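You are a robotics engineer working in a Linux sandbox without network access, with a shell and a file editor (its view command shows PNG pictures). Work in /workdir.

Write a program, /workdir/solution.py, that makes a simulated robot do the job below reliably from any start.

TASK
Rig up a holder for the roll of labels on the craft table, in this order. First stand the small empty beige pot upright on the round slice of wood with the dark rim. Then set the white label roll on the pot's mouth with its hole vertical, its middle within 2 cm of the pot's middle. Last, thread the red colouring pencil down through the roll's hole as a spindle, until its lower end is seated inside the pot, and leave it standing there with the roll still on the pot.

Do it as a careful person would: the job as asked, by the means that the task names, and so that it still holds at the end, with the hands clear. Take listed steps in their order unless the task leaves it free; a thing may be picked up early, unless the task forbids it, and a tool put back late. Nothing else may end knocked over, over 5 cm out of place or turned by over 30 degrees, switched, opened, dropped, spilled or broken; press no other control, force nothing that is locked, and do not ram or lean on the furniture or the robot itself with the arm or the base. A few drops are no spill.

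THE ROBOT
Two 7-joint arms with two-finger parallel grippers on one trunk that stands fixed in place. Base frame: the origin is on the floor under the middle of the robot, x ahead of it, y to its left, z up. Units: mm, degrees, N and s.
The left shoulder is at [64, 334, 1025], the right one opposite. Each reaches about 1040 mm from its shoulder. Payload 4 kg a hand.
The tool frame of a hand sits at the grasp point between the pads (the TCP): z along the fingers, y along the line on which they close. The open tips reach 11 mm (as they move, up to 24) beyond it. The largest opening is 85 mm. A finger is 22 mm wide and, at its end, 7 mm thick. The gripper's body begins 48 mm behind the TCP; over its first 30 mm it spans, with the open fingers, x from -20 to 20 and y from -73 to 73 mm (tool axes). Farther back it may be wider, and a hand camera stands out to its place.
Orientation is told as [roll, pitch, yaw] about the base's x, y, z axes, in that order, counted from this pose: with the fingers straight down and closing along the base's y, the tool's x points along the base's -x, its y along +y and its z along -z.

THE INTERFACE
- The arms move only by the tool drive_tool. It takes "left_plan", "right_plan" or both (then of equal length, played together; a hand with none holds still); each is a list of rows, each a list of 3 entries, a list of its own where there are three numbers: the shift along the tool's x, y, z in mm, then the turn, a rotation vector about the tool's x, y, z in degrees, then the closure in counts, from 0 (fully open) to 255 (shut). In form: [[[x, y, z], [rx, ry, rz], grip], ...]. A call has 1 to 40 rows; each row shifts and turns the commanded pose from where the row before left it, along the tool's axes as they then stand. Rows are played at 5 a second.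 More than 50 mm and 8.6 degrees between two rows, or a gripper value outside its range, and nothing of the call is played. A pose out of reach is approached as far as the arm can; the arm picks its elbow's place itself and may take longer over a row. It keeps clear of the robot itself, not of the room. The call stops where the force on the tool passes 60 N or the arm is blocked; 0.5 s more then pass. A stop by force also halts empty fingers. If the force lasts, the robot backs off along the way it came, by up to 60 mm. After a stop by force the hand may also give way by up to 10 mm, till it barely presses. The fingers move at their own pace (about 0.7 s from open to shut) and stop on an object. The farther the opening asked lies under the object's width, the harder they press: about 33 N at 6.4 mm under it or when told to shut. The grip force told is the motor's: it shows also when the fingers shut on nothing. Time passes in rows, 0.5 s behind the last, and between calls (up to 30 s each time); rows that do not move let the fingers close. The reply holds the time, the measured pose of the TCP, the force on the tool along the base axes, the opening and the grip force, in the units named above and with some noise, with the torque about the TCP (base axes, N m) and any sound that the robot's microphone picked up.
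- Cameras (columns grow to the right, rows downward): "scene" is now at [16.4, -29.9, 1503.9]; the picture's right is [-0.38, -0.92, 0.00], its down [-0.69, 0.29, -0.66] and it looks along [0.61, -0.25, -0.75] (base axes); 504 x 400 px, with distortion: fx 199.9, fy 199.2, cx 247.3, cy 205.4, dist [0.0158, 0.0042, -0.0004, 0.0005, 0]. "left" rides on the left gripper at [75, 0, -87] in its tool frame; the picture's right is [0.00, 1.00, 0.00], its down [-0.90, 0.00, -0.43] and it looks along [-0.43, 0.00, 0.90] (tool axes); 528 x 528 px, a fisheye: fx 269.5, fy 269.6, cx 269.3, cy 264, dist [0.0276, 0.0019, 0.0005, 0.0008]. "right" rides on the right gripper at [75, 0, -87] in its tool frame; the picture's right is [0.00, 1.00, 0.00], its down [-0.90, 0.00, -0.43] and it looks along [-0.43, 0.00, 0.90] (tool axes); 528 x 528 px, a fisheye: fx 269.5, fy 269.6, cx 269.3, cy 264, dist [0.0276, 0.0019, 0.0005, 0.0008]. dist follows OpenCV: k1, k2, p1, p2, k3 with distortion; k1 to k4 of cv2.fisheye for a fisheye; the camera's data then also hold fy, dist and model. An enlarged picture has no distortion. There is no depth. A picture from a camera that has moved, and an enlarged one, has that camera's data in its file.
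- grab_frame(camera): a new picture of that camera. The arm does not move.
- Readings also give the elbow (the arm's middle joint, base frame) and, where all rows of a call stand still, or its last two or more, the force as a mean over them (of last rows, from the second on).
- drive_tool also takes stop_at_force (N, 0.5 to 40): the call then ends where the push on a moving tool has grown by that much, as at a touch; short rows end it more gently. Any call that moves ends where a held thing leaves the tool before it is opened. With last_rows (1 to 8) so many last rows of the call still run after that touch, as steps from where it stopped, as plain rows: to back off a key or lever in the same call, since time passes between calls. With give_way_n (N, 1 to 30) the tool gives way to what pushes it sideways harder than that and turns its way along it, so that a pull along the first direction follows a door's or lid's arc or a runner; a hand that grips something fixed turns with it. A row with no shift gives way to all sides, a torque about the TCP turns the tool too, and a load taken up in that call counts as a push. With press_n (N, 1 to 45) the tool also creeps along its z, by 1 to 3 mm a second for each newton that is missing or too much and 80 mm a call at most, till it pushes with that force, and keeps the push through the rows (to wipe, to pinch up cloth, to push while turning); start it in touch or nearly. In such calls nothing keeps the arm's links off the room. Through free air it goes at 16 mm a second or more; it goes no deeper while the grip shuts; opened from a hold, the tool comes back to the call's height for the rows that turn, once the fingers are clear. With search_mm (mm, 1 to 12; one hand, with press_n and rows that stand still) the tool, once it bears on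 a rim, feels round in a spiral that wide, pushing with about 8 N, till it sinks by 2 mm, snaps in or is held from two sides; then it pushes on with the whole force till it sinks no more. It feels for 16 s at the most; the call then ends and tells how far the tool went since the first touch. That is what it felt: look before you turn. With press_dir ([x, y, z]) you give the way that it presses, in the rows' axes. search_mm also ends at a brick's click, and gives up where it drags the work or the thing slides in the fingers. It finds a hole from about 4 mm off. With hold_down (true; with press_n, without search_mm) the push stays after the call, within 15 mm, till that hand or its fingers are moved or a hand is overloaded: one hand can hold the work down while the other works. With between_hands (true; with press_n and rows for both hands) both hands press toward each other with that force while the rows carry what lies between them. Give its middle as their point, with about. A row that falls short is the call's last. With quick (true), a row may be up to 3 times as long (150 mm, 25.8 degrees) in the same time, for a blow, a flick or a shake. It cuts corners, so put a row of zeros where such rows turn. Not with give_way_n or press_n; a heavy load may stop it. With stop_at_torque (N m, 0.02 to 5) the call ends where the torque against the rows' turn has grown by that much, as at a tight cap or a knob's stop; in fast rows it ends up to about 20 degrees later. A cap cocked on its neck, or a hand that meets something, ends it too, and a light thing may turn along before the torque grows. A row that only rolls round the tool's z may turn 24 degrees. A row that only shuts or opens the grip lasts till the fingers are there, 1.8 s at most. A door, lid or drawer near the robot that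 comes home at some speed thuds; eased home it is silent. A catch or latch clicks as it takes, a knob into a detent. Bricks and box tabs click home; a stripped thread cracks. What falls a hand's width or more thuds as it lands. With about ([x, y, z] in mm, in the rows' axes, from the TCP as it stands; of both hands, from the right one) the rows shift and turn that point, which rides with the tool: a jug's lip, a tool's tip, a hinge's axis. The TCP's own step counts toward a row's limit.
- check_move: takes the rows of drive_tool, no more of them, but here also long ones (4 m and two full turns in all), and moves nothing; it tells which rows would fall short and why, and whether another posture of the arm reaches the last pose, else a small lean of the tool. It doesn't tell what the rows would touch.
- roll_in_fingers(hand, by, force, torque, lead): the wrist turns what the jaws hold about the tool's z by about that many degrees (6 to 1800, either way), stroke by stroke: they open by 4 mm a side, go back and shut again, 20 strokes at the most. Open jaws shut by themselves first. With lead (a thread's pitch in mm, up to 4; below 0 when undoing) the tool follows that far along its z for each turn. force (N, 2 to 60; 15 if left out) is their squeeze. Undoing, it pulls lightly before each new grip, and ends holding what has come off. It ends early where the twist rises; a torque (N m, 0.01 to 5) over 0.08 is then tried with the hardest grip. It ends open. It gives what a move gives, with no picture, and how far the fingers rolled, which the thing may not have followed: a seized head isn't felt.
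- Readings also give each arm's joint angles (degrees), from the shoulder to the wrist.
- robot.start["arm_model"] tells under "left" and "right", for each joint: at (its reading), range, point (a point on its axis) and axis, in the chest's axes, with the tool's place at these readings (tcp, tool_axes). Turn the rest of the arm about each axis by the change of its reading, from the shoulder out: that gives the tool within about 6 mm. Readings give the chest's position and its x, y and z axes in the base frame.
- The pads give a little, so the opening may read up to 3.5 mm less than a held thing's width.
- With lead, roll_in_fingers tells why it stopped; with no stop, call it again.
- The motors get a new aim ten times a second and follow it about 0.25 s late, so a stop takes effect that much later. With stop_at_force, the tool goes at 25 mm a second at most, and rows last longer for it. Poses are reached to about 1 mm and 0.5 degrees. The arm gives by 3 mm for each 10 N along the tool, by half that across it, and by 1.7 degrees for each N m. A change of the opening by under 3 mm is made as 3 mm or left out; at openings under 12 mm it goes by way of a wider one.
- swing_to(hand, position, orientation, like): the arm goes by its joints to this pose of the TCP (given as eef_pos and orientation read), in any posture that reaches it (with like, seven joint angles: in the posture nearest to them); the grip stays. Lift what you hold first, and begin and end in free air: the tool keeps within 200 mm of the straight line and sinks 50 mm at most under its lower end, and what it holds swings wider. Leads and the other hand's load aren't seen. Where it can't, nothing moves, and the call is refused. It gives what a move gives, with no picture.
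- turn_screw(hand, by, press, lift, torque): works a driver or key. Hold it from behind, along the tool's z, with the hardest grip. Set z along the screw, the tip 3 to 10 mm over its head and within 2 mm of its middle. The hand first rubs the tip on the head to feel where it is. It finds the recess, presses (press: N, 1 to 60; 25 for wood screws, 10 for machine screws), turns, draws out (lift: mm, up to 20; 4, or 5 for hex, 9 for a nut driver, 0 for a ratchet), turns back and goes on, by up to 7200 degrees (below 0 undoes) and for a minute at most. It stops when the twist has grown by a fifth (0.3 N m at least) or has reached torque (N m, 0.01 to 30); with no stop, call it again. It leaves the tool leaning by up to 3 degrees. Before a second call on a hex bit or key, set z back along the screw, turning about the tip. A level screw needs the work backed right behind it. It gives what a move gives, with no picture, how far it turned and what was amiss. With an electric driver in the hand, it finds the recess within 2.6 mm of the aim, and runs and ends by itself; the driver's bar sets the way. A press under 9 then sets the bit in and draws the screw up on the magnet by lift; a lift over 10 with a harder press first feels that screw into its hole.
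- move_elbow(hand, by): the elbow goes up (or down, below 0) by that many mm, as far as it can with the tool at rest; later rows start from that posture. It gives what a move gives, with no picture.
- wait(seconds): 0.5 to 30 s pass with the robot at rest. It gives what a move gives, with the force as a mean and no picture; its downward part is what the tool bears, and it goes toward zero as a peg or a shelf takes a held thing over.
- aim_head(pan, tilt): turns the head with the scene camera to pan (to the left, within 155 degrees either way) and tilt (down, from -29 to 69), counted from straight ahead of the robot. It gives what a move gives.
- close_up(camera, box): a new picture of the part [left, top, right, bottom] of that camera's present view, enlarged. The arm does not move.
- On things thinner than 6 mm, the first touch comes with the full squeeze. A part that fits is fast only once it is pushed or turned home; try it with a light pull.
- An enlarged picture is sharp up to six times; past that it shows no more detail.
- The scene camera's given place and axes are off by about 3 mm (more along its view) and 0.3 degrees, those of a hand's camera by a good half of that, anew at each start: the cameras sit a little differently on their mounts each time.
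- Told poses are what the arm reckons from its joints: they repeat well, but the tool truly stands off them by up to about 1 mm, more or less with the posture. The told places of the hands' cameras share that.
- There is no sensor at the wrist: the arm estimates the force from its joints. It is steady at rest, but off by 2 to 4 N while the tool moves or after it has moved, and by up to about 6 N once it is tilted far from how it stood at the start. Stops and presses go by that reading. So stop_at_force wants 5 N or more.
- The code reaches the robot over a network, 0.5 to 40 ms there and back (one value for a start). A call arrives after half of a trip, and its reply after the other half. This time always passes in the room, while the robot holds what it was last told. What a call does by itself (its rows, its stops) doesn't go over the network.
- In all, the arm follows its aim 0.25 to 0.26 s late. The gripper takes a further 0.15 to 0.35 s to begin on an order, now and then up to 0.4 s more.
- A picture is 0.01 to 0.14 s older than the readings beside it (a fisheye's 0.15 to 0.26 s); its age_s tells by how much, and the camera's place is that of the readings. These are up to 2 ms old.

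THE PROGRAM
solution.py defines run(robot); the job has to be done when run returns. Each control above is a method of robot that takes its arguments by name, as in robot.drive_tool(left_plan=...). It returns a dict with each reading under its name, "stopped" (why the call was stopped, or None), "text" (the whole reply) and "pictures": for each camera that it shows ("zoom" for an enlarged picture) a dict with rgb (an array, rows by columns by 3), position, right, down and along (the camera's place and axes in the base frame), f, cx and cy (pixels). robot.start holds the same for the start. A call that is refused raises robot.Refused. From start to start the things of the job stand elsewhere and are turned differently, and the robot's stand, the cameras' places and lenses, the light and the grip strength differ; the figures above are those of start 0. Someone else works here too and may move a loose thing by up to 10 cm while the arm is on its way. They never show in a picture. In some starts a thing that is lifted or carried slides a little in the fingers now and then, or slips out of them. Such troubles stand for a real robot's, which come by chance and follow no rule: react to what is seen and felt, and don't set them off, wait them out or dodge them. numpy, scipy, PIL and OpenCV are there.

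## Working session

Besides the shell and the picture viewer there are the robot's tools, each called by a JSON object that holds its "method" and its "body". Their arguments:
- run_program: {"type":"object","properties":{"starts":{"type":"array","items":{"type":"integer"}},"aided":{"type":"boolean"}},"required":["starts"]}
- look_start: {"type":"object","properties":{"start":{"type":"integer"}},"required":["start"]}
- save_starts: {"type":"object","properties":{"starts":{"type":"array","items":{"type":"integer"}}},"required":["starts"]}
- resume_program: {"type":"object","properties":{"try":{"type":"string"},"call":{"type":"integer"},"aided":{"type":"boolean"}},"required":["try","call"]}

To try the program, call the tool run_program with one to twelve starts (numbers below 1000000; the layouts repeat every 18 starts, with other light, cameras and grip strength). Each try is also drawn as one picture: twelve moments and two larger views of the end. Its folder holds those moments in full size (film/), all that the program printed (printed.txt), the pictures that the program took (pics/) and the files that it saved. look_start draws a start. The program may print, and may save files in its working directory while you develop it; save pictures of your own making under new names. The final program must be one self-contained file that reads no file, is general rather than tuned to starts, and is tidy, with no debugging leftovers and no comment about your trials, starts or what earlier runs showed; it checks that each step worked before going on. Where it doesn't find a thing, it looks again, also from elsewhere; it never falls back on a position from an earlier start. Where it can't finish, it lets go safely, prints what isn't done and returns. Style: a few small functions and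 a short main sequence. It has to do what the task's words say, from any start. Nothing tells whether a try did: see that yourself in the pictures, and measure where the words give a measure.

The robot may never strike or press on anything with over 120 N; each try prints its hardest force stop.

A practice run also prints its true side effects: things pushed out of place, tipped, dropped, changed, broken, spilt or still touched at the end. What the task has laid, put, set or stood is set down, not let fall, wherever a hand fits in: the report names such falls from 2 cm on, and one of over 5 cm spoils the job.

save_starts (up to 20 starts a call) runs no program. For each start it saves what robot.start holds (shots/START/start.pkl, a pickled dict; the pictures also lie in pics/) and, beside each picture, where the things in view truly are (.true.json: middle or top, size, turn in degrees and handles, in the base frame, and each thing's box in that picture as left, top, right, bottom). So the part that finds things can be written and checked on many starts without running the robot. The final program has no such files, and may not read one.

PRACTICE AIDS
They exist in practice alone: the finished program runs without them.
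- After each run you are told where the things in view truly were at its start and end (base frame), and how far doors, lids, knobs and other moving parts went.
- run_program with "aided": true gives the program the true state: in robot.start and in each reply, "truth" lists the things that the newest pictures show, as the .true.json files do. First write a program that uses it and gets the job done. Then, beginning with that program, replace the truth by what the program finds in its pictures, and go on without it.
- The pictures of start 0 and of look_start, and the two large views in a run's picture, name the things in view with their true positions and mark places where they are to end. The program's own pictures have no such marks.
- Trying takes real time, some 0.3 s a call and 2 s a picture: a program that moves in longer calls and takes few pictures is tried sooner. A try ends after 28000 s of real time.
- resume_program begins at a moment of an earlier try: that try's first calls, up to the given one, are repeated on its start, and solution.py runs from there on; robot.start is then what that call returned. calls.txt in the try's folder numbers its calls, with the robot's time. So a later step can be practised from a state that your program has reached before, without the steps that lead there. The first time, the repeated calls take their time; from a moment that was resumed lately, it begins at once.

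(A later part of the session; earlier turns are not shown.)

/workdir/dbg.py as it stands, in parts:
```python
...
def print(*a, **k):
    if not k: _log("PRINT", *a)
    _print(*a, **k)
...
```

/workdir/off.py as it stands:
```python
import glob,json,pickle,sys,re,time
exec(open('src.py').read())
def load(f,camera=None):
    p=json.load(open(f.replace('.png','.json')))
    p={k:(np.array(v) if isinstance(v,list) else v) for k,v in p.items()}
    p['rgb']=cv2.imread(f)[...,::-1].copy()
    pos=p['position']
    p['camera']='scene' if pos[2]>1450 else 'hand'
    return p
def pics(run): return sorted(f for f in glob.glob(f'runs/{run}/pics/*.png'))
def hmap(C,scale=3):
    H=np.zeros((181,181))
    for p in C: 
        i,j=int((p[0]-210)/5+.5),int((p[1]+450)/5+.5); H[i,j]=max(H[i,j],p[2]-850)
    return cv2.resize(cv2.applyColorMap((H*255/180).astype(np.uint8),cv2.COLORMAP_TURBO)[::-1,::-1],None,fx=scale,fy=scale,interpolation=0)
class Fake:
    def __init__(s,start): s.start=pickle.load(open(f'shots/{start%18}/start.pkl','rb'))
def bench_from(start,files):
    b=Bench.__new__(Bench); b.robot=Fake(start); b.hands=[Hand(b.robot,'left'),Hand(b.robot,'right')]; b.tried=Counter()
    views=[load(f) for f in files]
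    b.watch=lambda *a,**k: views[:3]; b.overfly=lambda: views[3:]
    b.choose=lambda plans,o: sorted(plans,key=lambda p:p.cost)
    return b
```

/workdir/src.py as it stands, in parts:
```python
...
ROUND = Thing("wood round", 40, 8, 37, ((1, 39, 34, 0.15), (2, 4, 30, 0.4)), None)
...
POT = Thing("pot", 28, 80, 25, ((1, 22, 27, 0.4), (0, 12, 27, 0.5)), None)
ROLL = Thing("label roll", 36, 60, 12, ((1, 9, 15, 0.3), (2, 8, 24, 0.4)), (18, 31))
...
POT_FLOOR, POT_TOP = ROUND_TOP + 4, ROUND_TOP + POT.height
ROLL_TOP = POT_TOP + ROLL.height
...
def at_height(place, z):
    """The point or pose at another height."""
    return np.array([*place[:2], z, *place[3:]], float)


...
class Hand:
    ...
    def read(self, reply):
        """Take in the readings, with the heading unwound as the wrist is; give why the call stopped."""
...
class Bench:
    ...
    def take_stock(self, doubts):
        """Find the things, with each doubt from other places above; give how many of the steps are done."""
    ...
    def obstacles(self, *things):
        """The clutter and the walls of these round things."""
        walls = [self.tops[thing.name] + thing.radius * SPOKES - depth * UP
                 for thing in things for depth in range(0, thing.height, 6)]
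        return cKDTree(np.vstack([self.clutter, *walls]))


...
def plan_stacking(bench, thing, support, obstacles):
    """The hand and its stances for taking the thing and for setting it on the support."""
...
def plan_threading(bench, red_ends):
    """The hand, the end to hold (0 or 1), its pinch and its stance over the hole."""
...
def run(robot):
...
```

```bash
cd /workdir && cat > t_a.py <<'E'
exec(open('off.py').read())
import os
from multiprocessing import Pool
def one(run):
    st=int(run.split('start')[1]); fs=[f for f in pics(run) if '/000_' not in f]
    b=bench_from(st,fs[3:10]); b.tops={}; V=[load(f) for f in fs[3:10]]; b.overfly=lambda o:V[3:]; b.watch=lambda *a,**k: list(V[:3])
    b.take_stock(1); out=[st%18]
    def show(ps,k): return [(round(float(p.cost),2),p.hand.name[0],k(p)) for p in ps[:2]]
    out.append(show(plan_stacking(b,POT,ROUND,b.obstacles(ROLL)),lambda p:p.kind[1]))
    b.tops['pot']=at_height(b.tops['wood round'],POT_TOP)
    out.append(show(plan_stacking(b,ROLL,POT,b.obstacles(POT)),lambda p:p.kind[1]))
    b.tops['label roll']=at_height(b.tops['wood round'],ROLL_TOP)
    line=[l for l in open(f'runs/{run}/log.txt') if 'plan_threading' in l][0]; ends=np.array(eval(line.split('plan_threading')[1].split(' -> ')[0])[1])
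    out.append(show(plan_threading(b,ends),lambda p:(*p.kind,int(p.choices[2]))))
    return out
runs=[r for r in os.listdir('runs') if r[:3]=='012']+['011_start%d'%s for s in (14,15,16,17,18)]+['010_start13']
for o in sorted(Pool(2).map(one,runs)): print(*o)
E
python t_a.py
```

```text
0 [(0.0, 'r', 40), (0.01, 'r', 50)] [(0.03, 'l', 40), (0.04, 'r', 20)] [(0.16, 'r', (0, 0, -30)), (0.23, 'l', (0, 6, 15))]
1 [(0.0, 'l', 40), (0.0, 'r', 40)] [(0.0, 'l', 40), (0.0, 'r', 40)] [(0.0, 'l', (0, 0, 0)), (0.19, 'l', (0, 6, 0))]
2 [(0.01, 'r', 40), (0.02, 'r', 50)] [(0.16, 'l', 30), (0.36, 'l', 40)] [(0.04, 'l', (0, 0, 30)), (0.12, 'l', (0, -10, 15))]
3 [(0.0, 'r', 40), (0.0, 'l', 40)] [(0.01, 'r', 30), (0.02, 'l', 30)] [(0.79, 'l', (0, 12, 15)), (0.94, 'l', (1, -10, 15))]
4 [(0.04, 'r', 60), (0.09, 'r', 70)] [(0.01, 'r', 30), (0.04, 'r', 40)] [(0.46, 'r', (0, 12, 0)), (0.49, 'l', (0, 12, 0))]
5 [(0.01, 'r', 50), (0.04, 'l', 60)] [(0.09, 'r', 20), (0.15, 'r', 30)] [(0.38, 'l', (0, -10, 0)), (0.4, 'r', (0, -10, -30))]
6 [(0.01, 'l', 50), (0.01, 'r', 50)] [(0.02, 'l', 40), (0.07, 'l', 50)] [(0.0, 'r', (0, 0, 0)), (0.0, 'l', (0, 0, 0))]
7 [(0.0, 'l', 40), (0.01, 'l', 30)] [(0.0, 'r', 40), (0.01, 'r', 30)] [(0.0, 'l', (0, 0, 0)), (0.11, 'l', (0, -10, 0))]
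8 [(0.01, 'l', 50), (0.05, 'l', 60)] [(0.19, 'l', 40), (0.24, 'l', 50)] [(0.46, 'l', (0, -10, 0)), (0.47, 'r', (0, -10, -15))]
9 [(0.0, 'r', 40), (0.01, 'r', 50)] [(0.0, 'l', 40), (0.01, 'l', 30)] [(0.55, 'l', (0, -20, 0)), (0.59, 'r', (0, -20, -30))]
10 [(0.0, 'r', 40), (0.01, 'l', 50)] [(0.04, 'l', 20), (0.2, 'r', 20)] [(0.01, 'r', (0, 0, -15)), (0.12, 'r', (0, -10, -15))]
11 [(0.0, 'r', 40), (0.01, 'r', 30)] [(0.04, 'r', 40), (0.05, 'r', 30)] [(0.0, 'l', (0, 0, 0)), (0.0, 'r', (0, 0, 0))]
12 [(0.0, 'l', 40), (0.01, 'l', 30)] [(0.0, 'r', 40), (0.01, 'l', 30)] [(0.95, 'l', (1, -10, 30)), (1.03, 'l', (1, 0, 30))]
13 [(0.0, 'l', 40), (0.01, 'l', 30)] [(0.04, 'l', 40), (0.05, 'l', 30)] [(0.13, 'l', (0, -10, 15)), (0.13, 'l', (0, 0, 15))]
14 [(0.01, 'r', 50), (0.04, 'r', 60)] [(0.01, 'l', 40), (0.01, 'l', 30)] [(0.77, 'r', (0, 6, 0)), (0.8, 'r', (0, 12, 0))]
15 [(0.0, 'r', 40), (0.01, 'r', 50)] [(0.0, 'l', 40), (0.01, 'l', 30)] [(0.81, 'l', (1, 0, 15)), (0.82, 'r', (1, 0, -15))]
16 [(0.01, 'r', 50), (0.05, 'r', 60)] [(0.0, 'r', 40), (0.01, 'l', 40)] [(0.01, 'r', (0, 0, 0)), (0.01, 'l', (0, 0, 15))]
17 [(0.0, 'r', 40), (0.01, 'r', 50)] [(0.4, 'l', 60), (0.52, 'r', 50)] [(0.0, 'l', (0, 0, 0)), (0.01, 'r', (0, 0, 0))]
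```

```bash
cd /workdir && ls && cat src.py
```

```text
__pycache__
build.sh
dbg.py
ed.py
elb.py
lay.py
lg.sh
motion0.py
off.py
part_motion.py
part_vision.py
picat.py
pics
replay.py
runs
sheet.py
shots
sl.py
solution.py
src.py
src_b011.py
src_b012.py
start0
t1.py
t_a.py
t_cl.py
t_cl2.py
t_cl3.py
t_det.py
t_err.py
t_fp.py
t_hull.py
t_pl.py
t_prof.py
t_sweep.py
vis0.py
"""Rig a holder for the label roll: pot on the wood round, roll on the pot, pencil through both.

A pose is (x, y, z, heading, tilt): the fingers close along a level line and lean by tilt from
straight down toward heading, which is also the side of the hand's camera. One hand works while
the other one and the head watch from afar.
"""
from collections import Counter, namedtuple
from itertools import product

import cv2
import numpy as np
from scipy import ndimage
from scipy.spatial import cKDTree
from scipy.spatial.transform import Rotation

TABLE = 860.0
TRAVEL, SWING, OVERFLY = TABLE + 200, TABLE + 290, TABLE + 310
WORK_MIDDLE, WORK_REACH = (660.0, 0.0), 450
OUTLOOKS = [((400, 130), (640, 130)), ((440, 220), (620, 50)), ((380, 50), (650, 220))]
UPPER_ARM, FOREARM, WRIST_TO_TCP = 420.8, 314.4, 309.5
FULL_OPENING, FINGER_HALF_WIDTH, FINGER_REACH = 85.0, 11.0, 23.5
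PENCIL_RED, PENCIL_POINT, PENCIL_RADIUS, PENCIL_HOLD = 143.0, 15.0, 3.5, 19.0
GRIP_DEPTH, PENCIL_HOVER = 22, 22
UP = np.array([0, 0, 1.0])
SPOKES = np.array([[np.cos(a), np.sin(a), 0] for a in np.linspace(0, 2 * np.pi, 36, endpoint=False)])

# Round things are known by their top faces. edge: the radius of the sharpest ring there.
# marks: (colour channel, darker radius, lighter radius, log contrast), the first across that ring.
# plain: two radii of like colour.
Thing = namedtuple("Thing", "name radius height edge marks plain")
ROUND = Thing("wood round", 40, 8, 37, ((1, 39, 34, 0.15), (2, 4, 30, 0.4)), None)
COVERED_ROUND = ROUND._replace(marks=ROUND.marks[:1])
POT = Thing("pot", 28, 80, 25, ((1, 22, 27, 0.4), (0, 12, 27, 0.5)), None)
ROLL = Thing("label roll", 36, 60, 12, ((1, 9, 15, 0.3), (2, 8, 24, 0.4)), (18, 31))
ROUND_TOP = TABLE + ROUND.height
POT_FLOOR, POT_TOP = ROUND_TOP + 4, ROUND_TOP + POT.height
ROLL_TOP = POT_TOP + ROLL.height

Plan = namedtuple("Plan", "cost hand kind path choices")


class Setback(Exception):
    """A step did not go as meant, and the table has to be looked at anew."""


def require(condition, otherwise):
    if not condition:
        raise Setback(otherwise)


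# ---------------------------------------------------------------- geometry

def unit(vector):
    return vector / np.linalg.norm(vector)


def apart(a, b):
    """Level distance."""
    return np.linalg.norm(np.asarray(a)[..., :2] - np.asarray(b)[..., :2], axis=-1)


def at_height(place, z):
    """The point or pose at another height."""
    return np.array([*place[:2], z, *place[3:]], float)


def shifted(pose, by):
    return np.array([*(pose[:3] + by), *pose[3:]])


def axes(pose):
    return Rotation.from_euler("ZY", [pose[-2], -pose[-1]], degrees=True).as_matrix() * [1, -1, -1]


def nearest_turn(angle, near):
    return near + (angle - near + 180) % 360 - 180


def subdivided(path, step, turn):
    """Poses along a path, at most step apart and turn degrees from each other."""
    poses = [path[0]]
    for a, b in zip(path, path[1:]):
        count = 1 + int(max(np.linalg.norm(b[:3] - a[:3]) / step, np.hypot(*(b[3:] - a[3:])) / turn))
        poses.extend(np.linspace(a, b, count + 1)[1:])
    return poses


def level_grid(centre, reach, step):
    offsets = np.arange(-reach, reach + step / 2, step)
    return centre + np.stack(np.meshgrid(offsets, offsets, [0], indexing="ij"), -1)[:, :, 0]


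# ---------------------------------------------------------------- seeing

def project(view, points):
    """Pixels of base points, and whether the gripper and the lens mount leave them in sight."""
    frame = np.array([view["right"], view["down"], view["along"]])
    x, y, z = np.moveaxis((points - view["position"]) @ frame.T, -1, 0)
    r = np.hypot(x, y) + 1e-9
    angle = np.arctan2(r, z)
    t = angle if view.get("model") == "fisheye" else r / np.maximum(z, 1e-3)
    k = view.get("dist", (0, 0))
    scale = t * (1 + k[0] * t**2 + k[1] * t**4) / r
    pixels = np.stack([view["cx"] + view["f"] * scale * x, view["cy"] + view.get("fy", view["f"]) * scale * y], -1)
    across, down = angle * x / r, angle * y / r
    past_fingers = (down < 0.09) | ((abs(across) < 0.29) & (down < 0.55))
    return pixels - 0.5, (angle < 1.05) & (past_fingers | (view["camera"] == "scene"))


def sample(view, points, image=None):
    """The picture's values at a grid of base points, and which of these it shows."""
    image = view["rgb"] if image is None else image
    pixels, seen = project(view, points)
    seen &= ((pixels >= 1) & (pixels < np.array(image.shape[1::-1]) - 2)).all(-1)
    return cv2.remap(image.astype(np.float32), pixels.astype(np.float32), None, cv2.INTER_LINEAR), seen


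def likeness(thing, ring):
    """How well the thing's marks show all round (1 at best); ring(channel, radius) gives the shades there."""
    scores = [np.clip((ring(channel, light) - ring(channel, dark)) / contrast, -1, 1).mean(0)
              for channel, dark, light, contrast in thing.marks]
    if thing.plain:
        face = np.concatenate([ring(2, radius) for radius in thing.plain])
        scores.append(1.2 - 8 * np.minimum(abs(face - np.median(face, axis=0)), 0.2).mean(0))
    return np.min(scores, axis=0)


def likeness_map(view, thing, grid, step):
    """The likeness at each grid point (nan if unseen)."""
    colour, seen = sample(view, grid)
    shade = np.where(seen[..., None], np.log(colour + 25), np.nan)

    def ring(channel, radius):
        moves = [np.float32([[1, 0, -y], [0, 1, -x]]) for x, y, _ in SPOKES[::2] * radius / step]
        return np.array([cv2.warpAffine(shade[..., channel], move, seen.shape, borderValue=np.nan) for move in moves])

    return likeness(thing, ring)


def fit_ring(view, thing, top):
    """Middle and seeming radius of the thing's sharpest ring near top in one picture (nan if there is none)."""
    radii = thing.edge + np.arange(-5, 5.1, 0.2)
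    sign = np.sign(thing.marks[0][2] - thing.marks[0][1])
    basis = np.column_stack([SPOKES[:, :2], np.ones(len(SPOKES))])
    for _ in range(3):
        colour, _ = sample(view, top + SPOKES[:, None] * radii[:, None])
        shade = sign * ndimage.gaussian_filter1d(colour[..., 1], 2, axis=1)
        if thing is POT:  # dark lines beyond its thin bright lip would make further edges
            shade = np.maximum.accumulate(shade, axis=1)
        slope = ndimage.gaussian_filter1d(shade, 2.2, order=1, axis=1)
        found = radii[slope.argmax(1)] - thing.edge
        sharp = slope.max(1) > 0.8
        weights = sharp * 1.0
        for slack in (4, 2, 1, 1, 0.7, 0.7):
            fit = np.linalg.lstsq(basis * weights[:, None], found * weights, rcond=None)[0]
            misses = found - basis @ fit
            weights = sharp / (1 + (misses / slack) ** 2)
        top = top + [fit[0], fit[1], 0]
    return (top, thing.edge + fit[2]) if np.mean(sharp & (abs(misses) < 1.2)) > 0.5 else (np.nan, np.nan)


def ring_middle(view, thing, near):
    """The middle of that ring if it has the thing's size and marks, or None."""
    top, seeming = fit_ring(view, thing, near)
    blur = 1 + np.linalg.norm(near - view["position"]) / 300

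    def ring(channel, radius):
        return np.log(sample(view, top + radius * SPOKES[None])[0][0, :, channel] + 25)

    return top if abs(seeming - thing.edge) < blur and likeness(thing, ring) > 0.35 else None


def find(thing, views, centre, reach):
    """The middle of the thing's top face, sought within reach of centre and at its height, or None."""
    step = 2.0
    grid = level_grid(centre, reach + 42, step)
    scores = np.array([likeness_map(view, thing, grid, step) for view in views])
    eased = [cv2.dilate(np.fmax(score, 0), np.ones((7, 7), np.uint8)) for score in scores]
    seen = np.isfinite(scores)
    agreed = (eased * seen).sum(0) / np.maximum(seen.sum(0), 2)
    while agreed.max() > 0.45:
        nearby = apart(grid, grid[np.unravel_index(agreed.argmax(), agreed.shape)]) < 16
        rings = [(ring_middle(view, thing, grid[nearby][score[nearby].argmax()]), view["position"])
                 for view, score in zip(views, np.fmax(scores, 0)) if score[nearby].max() > 0.4]
        good = [(top, np.linalg.norm(top - eye) ** -2) for top, eye in rings if top is not None]
        if len(good) >= 2:
            return np.average([top for top, _ in good], axis=0, weights=[weight for _, weight in good])
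        agreed[nearby] = 0
    return None


def find_again(thing, view, top):
    """The middle of the thing's top face if one view shows it about where it was, or None."""
    rings = [ring_middle(view, thing, start) for start in level_grid(top, 10, 5).reshape(-1, 3)]
    rings = [ring for ring in rings if ring is not None]
    return np.median(rings, axis=0) if rings else None


def redness(colour):
    r, g, b = np.moveaxis(colour.astype(np.float32), -1, 0)
    return (r - 2 * g + b > 0.3 * r + 10) & (r > 1.4 * b)


def find_pencil(views, centre, reach):
    """The ends of the pencil's red part where it lies on the table, or None."""
    grid = level_grid(at_height(centre, TABLE + PENCIL_RADIUS), reach, max(0.5, reach / 350))
    for view in views:
        labels, _ = ndimage.label(redness(sample(view, grid)[0]), np.ones((3, 3)))
        for index in np.flatnonzero(np.bincount(labels.ravel())[1:] > 60) + 1:
            points = grid[labels == index]
            spread, directions = np.linalg.eigh(np.cov(points.T))
            along = (points - points.mean(0)) @ directions[:, 2]
            if spread[1] < 4.5**2 and abs(np.ptp(along) - PENCIL_RED) < 12:
                return points.mean(0) + np.outer([along.min(), along.max()], directions[:, 2])
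    return None


def pointedness(view, end, other):
    """How strongly a wooden point stands out from the table beyond this end of the red part."""
    out = unit(end - other)
    strip = end + np.arange(-6, 6.1, 0.5)[:, None, None] * np.cross(out, UP) + np.arange(4, 11, 0.5)[:, None] * out
    return np.ptp(np.log(sample(view, strip)[0][..., 2] + 25).mean(1))


def bare_table(view, grid):
    """Mask of the pixels that have the colour of the table top."""
    colour, seen = sample(view, grid)
    usual = np.median(colour[seen & (apart(grid, WORK_MIDDLE) < WORK_REACH / 2)], axis=0)
    r, g, b = np.moveaxis(np.log((cv2.GaussianBlur(view["rgb"], (0, 0), 0.7) + 20.0) / (usual + 20)), -1, 0)
    return (abs(r - g - 0.3 * (g - b)) < 0.07) & (abs(g - b) < 0.23) & (g > -0.3)


def map_clutter(views):
    """Points that fill the space on the table behind which the views show no bare table."""
    grid = level_grid(at_height(WORK_MIDDLE, TABLE), WORK_REACH, 5.0)
    masks = [bare_table(view, grid) for view in views]
    heights = np.arange(0, 170, 10)
    free = np.zeros((len(heights), *grid.shape[:2]), int)
    for (layer, height), (view, mask) in product(zip(free, heights), zip(views, masks)):
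        bare, seen = sample(view, grid + height * UP, mask)
        layer += seen & (bare > 0.8)
    labels, _ = ndimage.label(ndimage.binary_opening(free[0] >= 3, iterations=2))
    top = np.argwhere(labels == np.bincount(labels[labels > 0]).argmax())
    table = cv2.fillConvexPoly(np.zeros(labels.shape, np.uint8), cv2.convexHull(top[:, ::-1].astype(np.int32)), 1)
    layer, row, column = np.nonzero(np.cumprod(free < 2, axis=0) * ndimage.binary_erosion(table, iterations=4))
    return grid[row, column] + heights[layer, None] * UP


# ---------------------------------------------------------------- the hands

class Hand:
    def __init__(self, robot, name):
        self.robot, self.name, self.side = robot, name, 1 if name == "left" else -1
        mount = robot.start["arm_model"][name]["point"][0]
        self.shoulder = robot.start["chest position"] + at_height(mount, 0)
        self.post = np.array([450, 470 * self.side, TABLE + 360, -60 * self.side, 58])
        self.closure, self.trail = 0, []
        self.read(robot.start)

    def bearing(self, point):
        return np.degrees(np.arctan2(point[1] - self.shoulder[1], point[0] - self.shoulder[0]))

    def read(self, reply):
        """Take in the readings, with the heading unwound as the wrist is; give why the call stopped."""
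        place, joints = reply[self.name + "_eef_pos"], reply[self.name + "_joint angles"]
        turn = Rotation.from_euler("xyz", reply[self.name + "_orientation"], degrees=True)
        self.axes = a = turn.as_matrix() * [-1, 1, -1]
        twist = self.bearing(place) - self.side * (joints[4] + joints[6])
        heading = nearest_turn(np.degrees(np.arctan2(a[0, 1], -a[1, 1])), twist)
        self.pose = np.array([*place, heading, np.degrees(np.arctan2(a[2, 0], -a[2, 2]))])
        self.width = reply[self.name + "_grip_width"]
        self.holds = self.width > 3 and reply[self.name + "_finger_force"] > 3
        return reply["stopped"]

    def posture(self, pose):
        """Joint angles for a pose, with the elbow up and somewhat outward."""
        tool, s = axes(pose), self.side
        span = pose[:3] - WRIST_TO_TCP * tool[:, 2] - self.shoulder
        bend = np.arccos(np.clip((span @ span - UPPER_ARM**2 - FOREARM**2) / (2 * UPPER_ARM * FOREARM), -1, 1))
        rise = np.arctan2(FOREARM * np.sin(bend), UPPER_ARM + FOREARM * np.cos(bend))
        line = [np.arctan2(span[1], span[0]), np.arccos(unit(span)[2]), -0.5 * s]
        upper = Rotation.from_euler("ZYZ", line) * Rotation.from_euler("Y", -rise)
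        wrist = (upper * Rotation.from_euler("Y", bend)).inv() * Rotation.from_matrix(tool * [-1, -1, 1])
        return np.degrees([*upper.as_euler("ZYZ"), bend, *wrist.as_euler("ZYZ")]) * [-s, 1, s, 1, s, 1, s]

    def strain(self, pose):
        """0 for an easy pose, 1 near a joint's end or where fingers that point inward drop the elbow outward."""
        elbow, _, bend, twist = self.posture(pose)[3:]
        inward = np.sin(np.radians(pose[4])) * np.sin(np.radians(self.bearing(pose) - pose[3])) * self.side
        return max(0, (36 - elbow) / 18, (elbow - 122) / 18, (bend - 98) / 16, (abs(twist) - 160) / 15,
                   (inward - 0.35) / 0.25)

    def raised(self, pose, z):
        """The pose at height z, leant and drawn toward the shoulder as far as the arm needs."""
        pose, inward = at_height(pose, z), unit(at_height(self.shoulder - pose[:3], 0))
        for _ in range(30):
            joints = self.posture(pose)
            if joints[5] < 98 and joints[3] > 34:
                break
            pose[:3] += 10 * inward
            pose[4] += 3 * (joints[5] > 98) * np.cos(np.radians(pose[3] - self.bearing(pose)))
        return pose

    def rows(self, poses):
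        at, frame, rows = self.pose[:3], self.axes, []
        for pose in poses:
            turn = Rotation.from_matrix(frame.T @ axes(pose)).as_rotvec(degrees=True)
< truncated lines 345-518 >
... thing.height, 6)]
        return cKDTree(np.vstack([self.clutter, *walls]))


# ---------------------------------------------------------------- stacking pot and roll

def to_held_top(stance):
    """From the TCP to the top of a round thing that is well held; stance is (heading, tilt)."""
    return GRIP_DEPTH * UP + 3 * axes(stance)[:, 2]


def holding(top, stance):
    return np.array([*(top - to_held_top(stance)), *stance])


def backed_off(pose, rise):
    """The pose moved up and, if it leans far, back too, so that its camera keeps the place in sight."""
    way = axes((pose[3], max(0, pose[4] - 30)))[:, 2]
    return shifted(pose, rise * way / way[2])


def way_down(hand, pose):
    """From the travelling height, by way of a stop just over the thing, to the pose that holds it."""
    return [hand.raised(backed_off(pose, TRAVEL - pose[2]), TRAVEL), backed_off(pose, 55), pose]


def best_stance(hand, top, tilt, obstacles):
    """Cost and stance of the best way down to a thing with this top."""
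    options = []
    for offset in range(-75, 76, 15):
        stance = (hand.bearing(top) + offset, tilt)
        path = way_down(hand, holding(top, stance))
        options.append((cost(hand, path, hand_balls(FULL_OPENING), obstacles) + (offset / 150) ** 2, stance))
    return min(options)


def carry_route(hand, thing, start, end, obstacles):
    """The lowest clear route for a held thing: up, to just short of its support, and over that."""
    foot = to_held_top(start) - thing.height * UP + thing.radius * SPOKES[::4]
    balls = np.vstack([hand_balls(2 * thing.radius), np.column_stack([foot @ axes(start), np.zeros(len(foot))])])
    short = end + (start - end) * min(1, 105 / max(apart(start, end), 1))
    routes = []
    for lift in (25, 60, 105, 160):
        low = max(TABLE + thing.height - GRIP_DEPTH + lift, start[2] + 5)
        high = max(low, end[2] + 17)
        route = [at_height(start, low), at_height(short, low), at_height(short, high), at_height(end, high)]
        routes.append((cost(hand, route, balls, obstacles) + lift / 300, route))
    return min(routes, key=lambda option: option[0])[1]


def plan_stacking(bench, thing, support, obstacles):
    """The hand and its stances for taking the thing and for setting it on the support."""
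    top, goal = bench.tops[thing.name], bench.tops[support.name] + thing.height * UP
    plans = []
    for hand, tilt in product(bench.hands, range(20, 71, 10)):
        (pick_cost, pick), (place_cost, place) = (best_stance(hand, at, tilt, obstacles) for at in (top, goal))
        to_pick, to_place = way_down(hand, holding(top, pick)), way_down(hand, holding(goal, place))
        plans.append(Plan(pick_cost + place_cost + ((tilt - 40) / 100) ** 2, hand, (thing.name, tilt),
                          [to_place[0], *to_pick, to_pick[1], *to_place[1:]], (pick, place)))
    return bench.choose(plans, f"no hand can bring the {thing.name} to the {support.name}")


def look_closely(bench, hand, thing):
    """The thing's top as the working hand's camera sees it, if it is still about where it was."""
    top = find_again(thing, bench.snap(hand.name), bench.tops[thing.name])
    require(top is not None, f"the {thing.name} is not to be seen where it was")
    bench.tops[thing.name] = top
    return top


def top_in_hand(bench, hand, thing):
    """From the TCP to the top of the thing between the fingers (nan if unseen); its seeming size tells how far."""
    view = bench.snap(hand.name)
    top, radius = fit_ring(view, thing, hand.pose[:3] + to_held_top(hand.pose))
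    return view["position"] + (top - view["position"]) * thing.edge / radius - hand.pose[:3]


def pick_up(bench, hand, thing, stance):
    """Grip the thing; give how its top then lies from the TCP."""
    top = bench.tops[thing.name]
    for stop in range(2):
        hand.follow(way_down(hand, holding(top, stance))[stop])
        top = look_closely(bench, hand, thing)
    hand.follow(backed_off(holding(top, stance), 50))
    hand.follow(holding(top, stance), step=5, stop_at_force=8)
    grasp = top_in_hand(bench, hand, thing)
    require(apart(hand.pose[:3] + grasp, top) < 5, f"the {thing.name} is not between the fingers")
    hand.grip(2 * thing.radius - 7)
    require(hand.holds, f"the fingers missed the {thing.name}")
    return grasp


def carry(bench, hand, thing, grasp, stages):
    """Go from stage to stage while the thing keeps its place in the fingers; give how it lies in them."""
    for pose in stages:
        hand.follow(pose, step=25)
        lie = top_in_hand(bench, hand, thing)
        if not np.linalg.norm(lie - grasp) < 9:
            hand.set_down()
            raise Setback(f"the {thing.name} slid in the fingers")
    return lie


def stack(bench, thing, support):
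    obstacles = bench.obstacles(ROLL if thing is POT else POT)
    hand, (pick, place) = plan_stacking(bench, thing, support, obstacles)
    hand.follow(way_down(hand, holding(bench.tops[support.name] + thing.height * UP, place))[0])
    seat = look_closely(bench, hand, support)
    grasp = pick_up(bench, hand, thing, pick)
    end = holding(seat + thing.height * UP, place)
    *way, over = carry_route(hand, thing, hand.pose, end, obstacles)
    carry(bench, hand, thing, grasp, subdivided([hand.pose, *way], 65, 30)[1:])
    sightings = (find_again(support, view, seat) for view in [bench.snap(hand.name), *bench.watch(seat, 70, hand)])
    require(any(seen is not None and apart(seen, seat) < 10 for seen in sightings),
            f"the {support.name} is not to be seen where it was")
    end[:2] = (seat - carry(bench, hand, thing, grasp, [over]))[:2]
    hand.follow(shifted(end, 10 * UP), step=5, stop_at_force=8)
    require(hand.feel_down(end[2] - 8), f"nothing bears the {thing.name}")
    hand.grip(FULL_OPENING)
    hand.follow(backed_off(hand.pose, 55), step=15)


# ---------------------------------------------------------------- threading the pencil

def pencil_ends(red_ends, end):
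    """The end to hold and the free one, given the red part's ends, the blunt one first.

    Of a held point only the base counts, so that the fingers get enough of the shaft.
    """
    ends = red_ends + np.outer([0, 5 if end else PENCIL_POINT], unit(red_ends[1] - red_ends[0]))
    return ends[end], ends[1 - end]


def pinching(held, free, tilt, near):
    """The pose that pinches the lying pencil at its held end, with the camera beyond that end."""
    out = unit(held - free)
    stance = (nearest_turn(np.degrees(np.arctan2(out[1], out[0])), near), tilt)
    tool = axes(stance)
    tip = held - PENCIL_HOLD * out + FINGER_HALF_WIDTH * tool[:, 0]
    tip[2] = TABLE + FINGER_HALF_WIDTH * abs(tool[2, 0])
    return np.array([*(tip - FINGER_REACH * tool[:, 2]), *stance])


def bringing(tip, place, stance):
    """The pose that has the point tip of the tool frame at place."""
    return np.array([*(place - axes(stance) @ tip), *stance])


def in_tool_frame(pinch, point):
    """Where a point of the lying pencil is in the tool frame, once the fingers have centred it."""
    return (point - pinch[:3]) @ axes(pinch) * [1, 0, 1]


def pencil_route(hand, pinch, tip, hole, offset):
    """From the pinch up, round and upright to over the hole, and down to the pot's floor."""
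    stance = (hand.bearing(hole) + offset, pinch[4] + 90)
    over = bringing(tip, hole + PENCIL_HOVER * UP, stance)
    turning = hand.raised(np.array([*(pinch + over)[:3] / 2, stance[0], 35]), SWING)
    seated = bringing(tip, at_height(hole, POT_FLOOR), stance)
    return [hand.raised(pinch, pinch[2] + 60), hand.raised(pinch, TRAVEL), turning, over, seated]


def looking_at(hand, top):
    return hand.raised(holding(top, (hand.bearing(top), 35)), top[2] + 85)


def plan_threading(bench, red_ends):
    """The hand, the end to hold (0 or 1), its pinch and its stance over the hole."""
    obstacles, clutter = bench.obstacles(ROUND, POT, ROLL), bench.obstacles()
    hole, balls, plans = bench.tops[ROLL.name], hand_balls(20), []
    for hand, end, tilt in product(bench.hands, (0, 1), (0, -10, -20, 6, 12)):
        held, free = pencil_ends(red_ends, end)
        pinch = pinching(held, free, tilt, hand.bearing(held) - 25 * hand.side)
        tip = in_tool_frame(pinch, free)
        routes = {offset: pencil_route(hand, pinch, tip, hole, offset) for offset in hand.side * np.arange(0, 61, 15)}
        last_cost, offset = min((cost(hand, route[3:], balls, clutter) + (offset / 150) ** 2, offset)
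                                for offset, route in routes.items())
        route = routes[offset]
        first_cost = cost(hand, [pinch, *route[:3]], balls, obstacles)
        awkward = 0.8 * end + (tilt / 30) ** 2 + max(tilt, 0) / 40
        plans.append(Plan(first_cost + last_cost + awkward, hand, (end, tilt),
                          [looking_at(hand, hole), route[1], route[0], pinch, *route], (end, pinch, offset)))
    return bench.choose(plans, "no hand can bring the pencil to the roll")


def pinch_pencil(bench, hand, red_ends, end, pinch):
    """Take the pencil by one end; give that end and the free one in the tool frame."""
    for z in (TRAVEL, pinch[2] + 60):
        hand.follow(hand.raised(pinch, z))
        seen = find_pencil([bench.snap(hand.name)], red_ends.mean(0), 110)
        require(seen is not None and apart(seen.mean(0), red_ends.mean(0)) < 20,
                "the pencil is not to be seen where it was")
        red_ends = seen if apart(seen[0], red_ends[0]) < apart(seen[1], red_ends[0]) else seen[::-1]
        held, free = pencil_ends(red_ends, end)
        pinch = pinching(held, free, pinch[4], pinch[3])
    hand.grip(24)
    hand.follow(shifted(pinch, 25 * UP))
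    hand.follow(shifted(pinch, 5 * UP), step=5, stop_at_force=8)
    hand.feel_down(pinch[2] - 3)
    hand.move(shifted(hand.pose, 1.5 * UP))
    hand.grip(0)
    require(4 < hand.width < 10, "the fingers missed the pencil")
    return in_tool_frame(hand.pose, held), in_tool_frame(hand.pose, free)


def views_on_hole(bench, hole, busy):
    """Views from afar, each shifted so that it shows the roll's hole at hole."""
    views = []
    for view in bench.watch(hole + 65 * UP, 125, busy):
        seen = find_again(ROLL, view, hole)
        if seen is not None:
            views.append(dict(view, position=view["position"] + hole - seen))
    return views


def hanging_line(views, grip, frame, length):
    """Upper and lower end of the red line that hangs from about grip, in about the plane of the pads."""
    grid = np.meshgrid(np.arange(-6, 7, 2), np.arange(-45, 46), np.arange(-8, 9), indexing="ij")
    top, foot, aside = (offsets.reshape(-1, 1) for offsets in grid)
    ahead = np.cross(UP, frame[:, 1])
    upper = grip + aside * frame[:, 1] + top * ahead
    lower = upper + (foot - top) * ahead - length * UP
    points = upper[:, None] + np.linspace(0.25, 0.85, 25)[:, None] * (lower - upper)[:, None]
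    red = [sample(view, points, cv2.GaussianBlur(redness(view["rgb"]) * 1.0, (0, 0), 5))[0].mean(1) for view in views]
    best = np.argmax(sum(red) - 4e-4 * (aside**2 + top**2 + foot**2 / 20)[:, 0])
    require(any(share[best] > 0.5 for share in red), "the pencil is not to be seen over the roll")
    return upper[best], lower[best]


def aim_pencil(bench, hand, hole, held, tip):
    """Bring the pencil upright over the hole; give where its lower end then is."""
    for _ in range(4):
        views = views_on_hole(bench, hole, hand)
        require(views, "the label roll is not to be seen where it was")
        upper, lower = hanging_line(views, hand.pose[:3] + hand.axes @ held, hand.axes, np.linalg.norm(tip - held))
        lean = np.degrees(np.arcsin(unit(lower - upper) @ np.cross(UP, hand.axes[:, 1])))
        if apart(lower, hole) < 2.5 and abs(lean) < 2:
            return lower
        stance = (hand.pose[3], hand.pose[4] - lean)
        hand.follow(bringing((lower - hand.pose[:3]) @ hand.axes, hole + PENCIL_HOVER * UP, stance), step=10)
    raise Setback("the pencil does not stay over the hole")


def lower_pencil(hand, hole, tip):
    """Take the pencil's lower end from tip through the hole to the pot's floor, keeping the fingers off the roll."""
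    above_tip, rise = hand.pose[2] - tip[2], hand.axes[2, 2]
    seated = POT_FLOOR + above_tip
    lowest = ROLL_TOP + 2 + FINGER_HALF_WIDTH + max(-FINGER_REACH * rise, 20 * rise)
    hand.follow(at_height(hand.pose, hole[2] - 10 + above_tip), step=2, stop_at_force=6)
    hand.follow(at_height(hand.pose, max(seated, lowest) + 8), step=5, stop_at_force=6)
    hand.feel_down(max(seated - 3, lowest))


def blunt_end_first(bench):
    """The ends of the lying pencil's red part, in order toward its point."""
    require(bench.pencil is not None, "the red pencil is not to be seen")
    middle, way = bench.pencil.mean(0), bench.pencil[1] - bench.pencil[0]
    rods = [(view, find_pencil([view], middle, 110)) for view in bench.watch(middle, 110)]
    vote = sum(np.sign((rod[1] - rod[0]) @ way) * (pointedness(view, *rod[::-1]) - pointedness(view, *rod))
               for view, rod in rods if rod is not None)
    return bench.pencil if vote > 0 else bench.pencil[::-1]


def thread(bench):
    red_ends = blunt_end_first(bench)
    hand, (end, pinch, offset) = plan_threading(bench, red_ends)
    hand.follow(looking_at(hand, bench.tops[ROLL.name]))
    hole = look_closely(bench, hand, ROLL)
    held, tip = pinch_pencil(bench, hand, red_ends, end, pinch)
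    hand.follow(*pencil_route(hand, hand.pose, tip, hole, offset)[:-1], step=25)
    lower_pencil(hand, hole, aim_pencil(bench, hand, hole, held, tip))
    hand.grip(35)
    hand.follow(shifted(hand.pose, 45 * UP), step=8)


def is_threaded(bench):
    """Whether the pencil shows in the roll's hole, and stands out of it no farther than a seated one does."""
    hole = bench.tops[ROLL.name]
    views = bench.watch(hole + 20 * UP, 80)

    def shows(height):
        grid = level_grid(hole + height * UP, 16, 1.0)
        return sum(redness(sample(view, grid)[0]).sum() > 20 for view in views) >= 2

    return shows(0) and not shows(55)


# ---------------------------------------------------------------- the job

STEPS = {"stand the pot on the wood round": lambda bench: stack(bench, POT, ROUND),
         "set the label roll on the pot": lambda bench: stack(bench, ROLL, POT),
         "thread the red pencil through the roll": thread}


def run(robot):
    bench = Bench(robot)
    to_do, doubts, setbacks = list(STEPS), 1, Counter()
    for _ in range(20):
        try:
            to_do = list(STEPS)[bench.take_stock(doubts):]
            if not to_do:
                break
            STEPS[to_do[0]](bench)
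            doubts = 0
        except (Setback, robot.Refused) as setback:
            print("Setback:", setback)
            setbacks[str(setback)] += 1
            doubts += 1
        bench.park()
        if max(setbacks.values(), default=0) >= 5:
            break
    print("Not done: " + "; ".join(to_do) if to_do else "The holder is rigged.")
```

```bash
cd /workdir && cat dbg.py && cat build.sh && cat lg.sh && cat elb.py
```

```text
# ================= development logging (not part of the final program)
import functools, pickle, traceback
_LOG = open("log.txt", "w")
_S = {"t": 0, "truth": {}}
def _r(x):
    if isinstance(x, np.ndarray): return np.round(x, 1).tolist()
    if isinstance(x, (float, np.floating)): return round(float(x), 1)
    if isinstance(x, Thing): return x.name
    if isinstance(x, Plan): return [round(float(x.cost), 2), x.hand.name[0], x.kind]
    if isinstance(x, Hand): return x.name
    if isinstance(x, (list, tuple)): return [_r(v) for v in x]
    if isinstance(x, dict): return x.get("camera", "dict")
    if isinstance(x, (Bench, cKDTree)): return "."
    if isinstance(x, Plan): return [round(float(x.cost), 2), x.hand.name[0], x.kind]
    return x
def _log(*a): print(f"[{_S['t']:6.1f}]", *a, file=_LOG, flush=True)
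def _wrap(name, args=True):
    f = globals()[name]
    @functools.wraps(f)
    def g(*a, **k):
        out = f(*a, **k)
        _log(name, _r(a) if args else "", "->", _r(out))
        return out
    globals()[name] = g
for _n in _WRAPPED if "_WRAPPED" in globals() else "find find_pencil plan_stacking plan_threading top_in_hand hanging_line aim_pencil is_threaded".split():
    if _n in globals(): _wrap(_n)
_choose = Bench.choose
def _ch(self, plans, otherwise):
    _log("plans", _r(sorted(plans, key=lambda p: p.cost)[:4])); return _choose(self, plans, otherwise)
Bench.choose = _ch
_print = print
def print(*a, **k):
    if not k: _log("PRINT", *a)
    _print(*a, **k)
class _Proxy:
    def __init__(s, robot): s._r = robot; s.start = robot.start; s.Refused = robot.Refused; s.n = 0
    def __getattr__(s, name):
        f = getattr(s._r, name)
        def g(**k):
            s.n += 1
            try: r = f(**k)
            except Exception as e:
                _log(f"#{s.n}", name, "REFUSED", e); raise
            _S["t"] = r.get("time", _S["t"])
            h = k.get("hand") or ("left" if "left_plan" in k else "right" if "right_plan" in k else None)
            if name == "check_move": _log(f"#{s.n}", name, h, r["text"][:260])
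            elif h:
                opts = {a: b for a, b in k.items() if a in ("stop_at_force",)}
                extra = [l for l in r["text"].split("\n") if "sound" in l or "hear" in l or "micro" in l]
                _log(f"#{s.n}", name, h[0], r[h + "_eef_pos"], r[h + "_orientation"], "q", [round(q) for q in r[h + "_joint angles"]], "F", r[h + "_wrist_force"], "w", r[h + "_grip_width"], r[h + "_finger_force"], opts or "", r["stopped"] or "", extra or "")
            else: _log(f"#{s.n}", name, k)
            seen = set()
            for t in r.get("truth") or []:
                if t["name"] in ("stir stick pot", "wood round", "label roll") or (t["name"] == "colouring pencil" and t["name"] not in seen):
                    seen.add(t["name"]); v = (t["centre"], t.get("yaw"), t.get("tilt"), t.get("foot_top_z"))
                    if _S["truth"].get(t["name"]) != v:
                        _S["truth"][t["name"]] = v; _log("      TRUE", t["name"], *v)
            return r
        return g
_run = run
def run(robot):
    try: _run(_Proxy(robot))
    except Exception:
        _log(traceback.format_exc()); raise
#!/bin/sh
cat src.py dbg.py > solution.py && python3 -m py_compile solution.py
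#!/bin/sh
# compact log view: lg.sh run [from [to]]
sed -n "${2:-1},${3:-9999}p" runs/$1/log.txt | sed "s/\['scene', 'left', 'right', 'left', 'left', 'right', 'right'\]/7v/; s/drive_tool/dr/; s/\.0\b//g; s/{'stop_at_force': /{sf/" | grep -v "close_up\|grab_frame\|swing_to . \[4[045][0-9]\|swing_to . \[399\|swing_to . \[6[34][09][.0-9]*, -\?1[23]\|dr . \[6[34][09][.0-9]*, -\?1[23]" | cut -c1-${W:-190}
import re,glob,sys,numpy as np
out=[]
for f in sorted(sum([glob.glob(f'runs/{p}/log.txt') for p in sys.argv[1:]],[])):
    rows={}
    for l in open(f):
        m=re.match(r"\[ *([\d.]+)\] #(\d+) (drive_tool|swing_to) (.) (\[.*?\]) (\[.*?\]) q (\[.*?\])",l)
        if m:
            s=1 if m[4]=='l' else -1; q=np.radians(eval(m[7])); az=-s*q[0]
            e=np.array([64,334*s,1025])+420.8*np.array([np.sin(q[1])*np.cos(az),np.sin(q[1])*np.sin(az),np.cos(q[1])])
            d=np.linalg.norm(np.maximum(np.abs([e[0]-415,e[1]*s-490])-[25,80],0).tolist()+[max(e[2]-1105,0)])
            p=eval(m[5]); o=eval(m[6]); from scipy.spatial.transform import Rotation as R
            a=R.from_euler('xyz',o,degrees=True).as_matrix()*[-1,1,-1]; hd=np.degrees(np.arctan2(a[0,1],-a[1,1])); tl=np.degrees(np.arctan2(a[2,0],-a[2,2]))
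            off=(hd-np.degrees(np.arctan2(p[1]-334*s,p[0]-64))+180)%360-180
            r=(round(d),f.split('/')[1],m[1],m[4],e.round().astype(int).tolist(),np.round(p).astype(int).tolist(),'outward',round(off*s),'tilt',round(tl),eval(m[7]))
            k=(m[4],int(float(m[1])//45)); rows[k]=min(rows.get(k,r),r)
    out+=rows.values()
for r in sorted(out)[:int(__import__('os').environ.get('N',22))]: print(*r)
```

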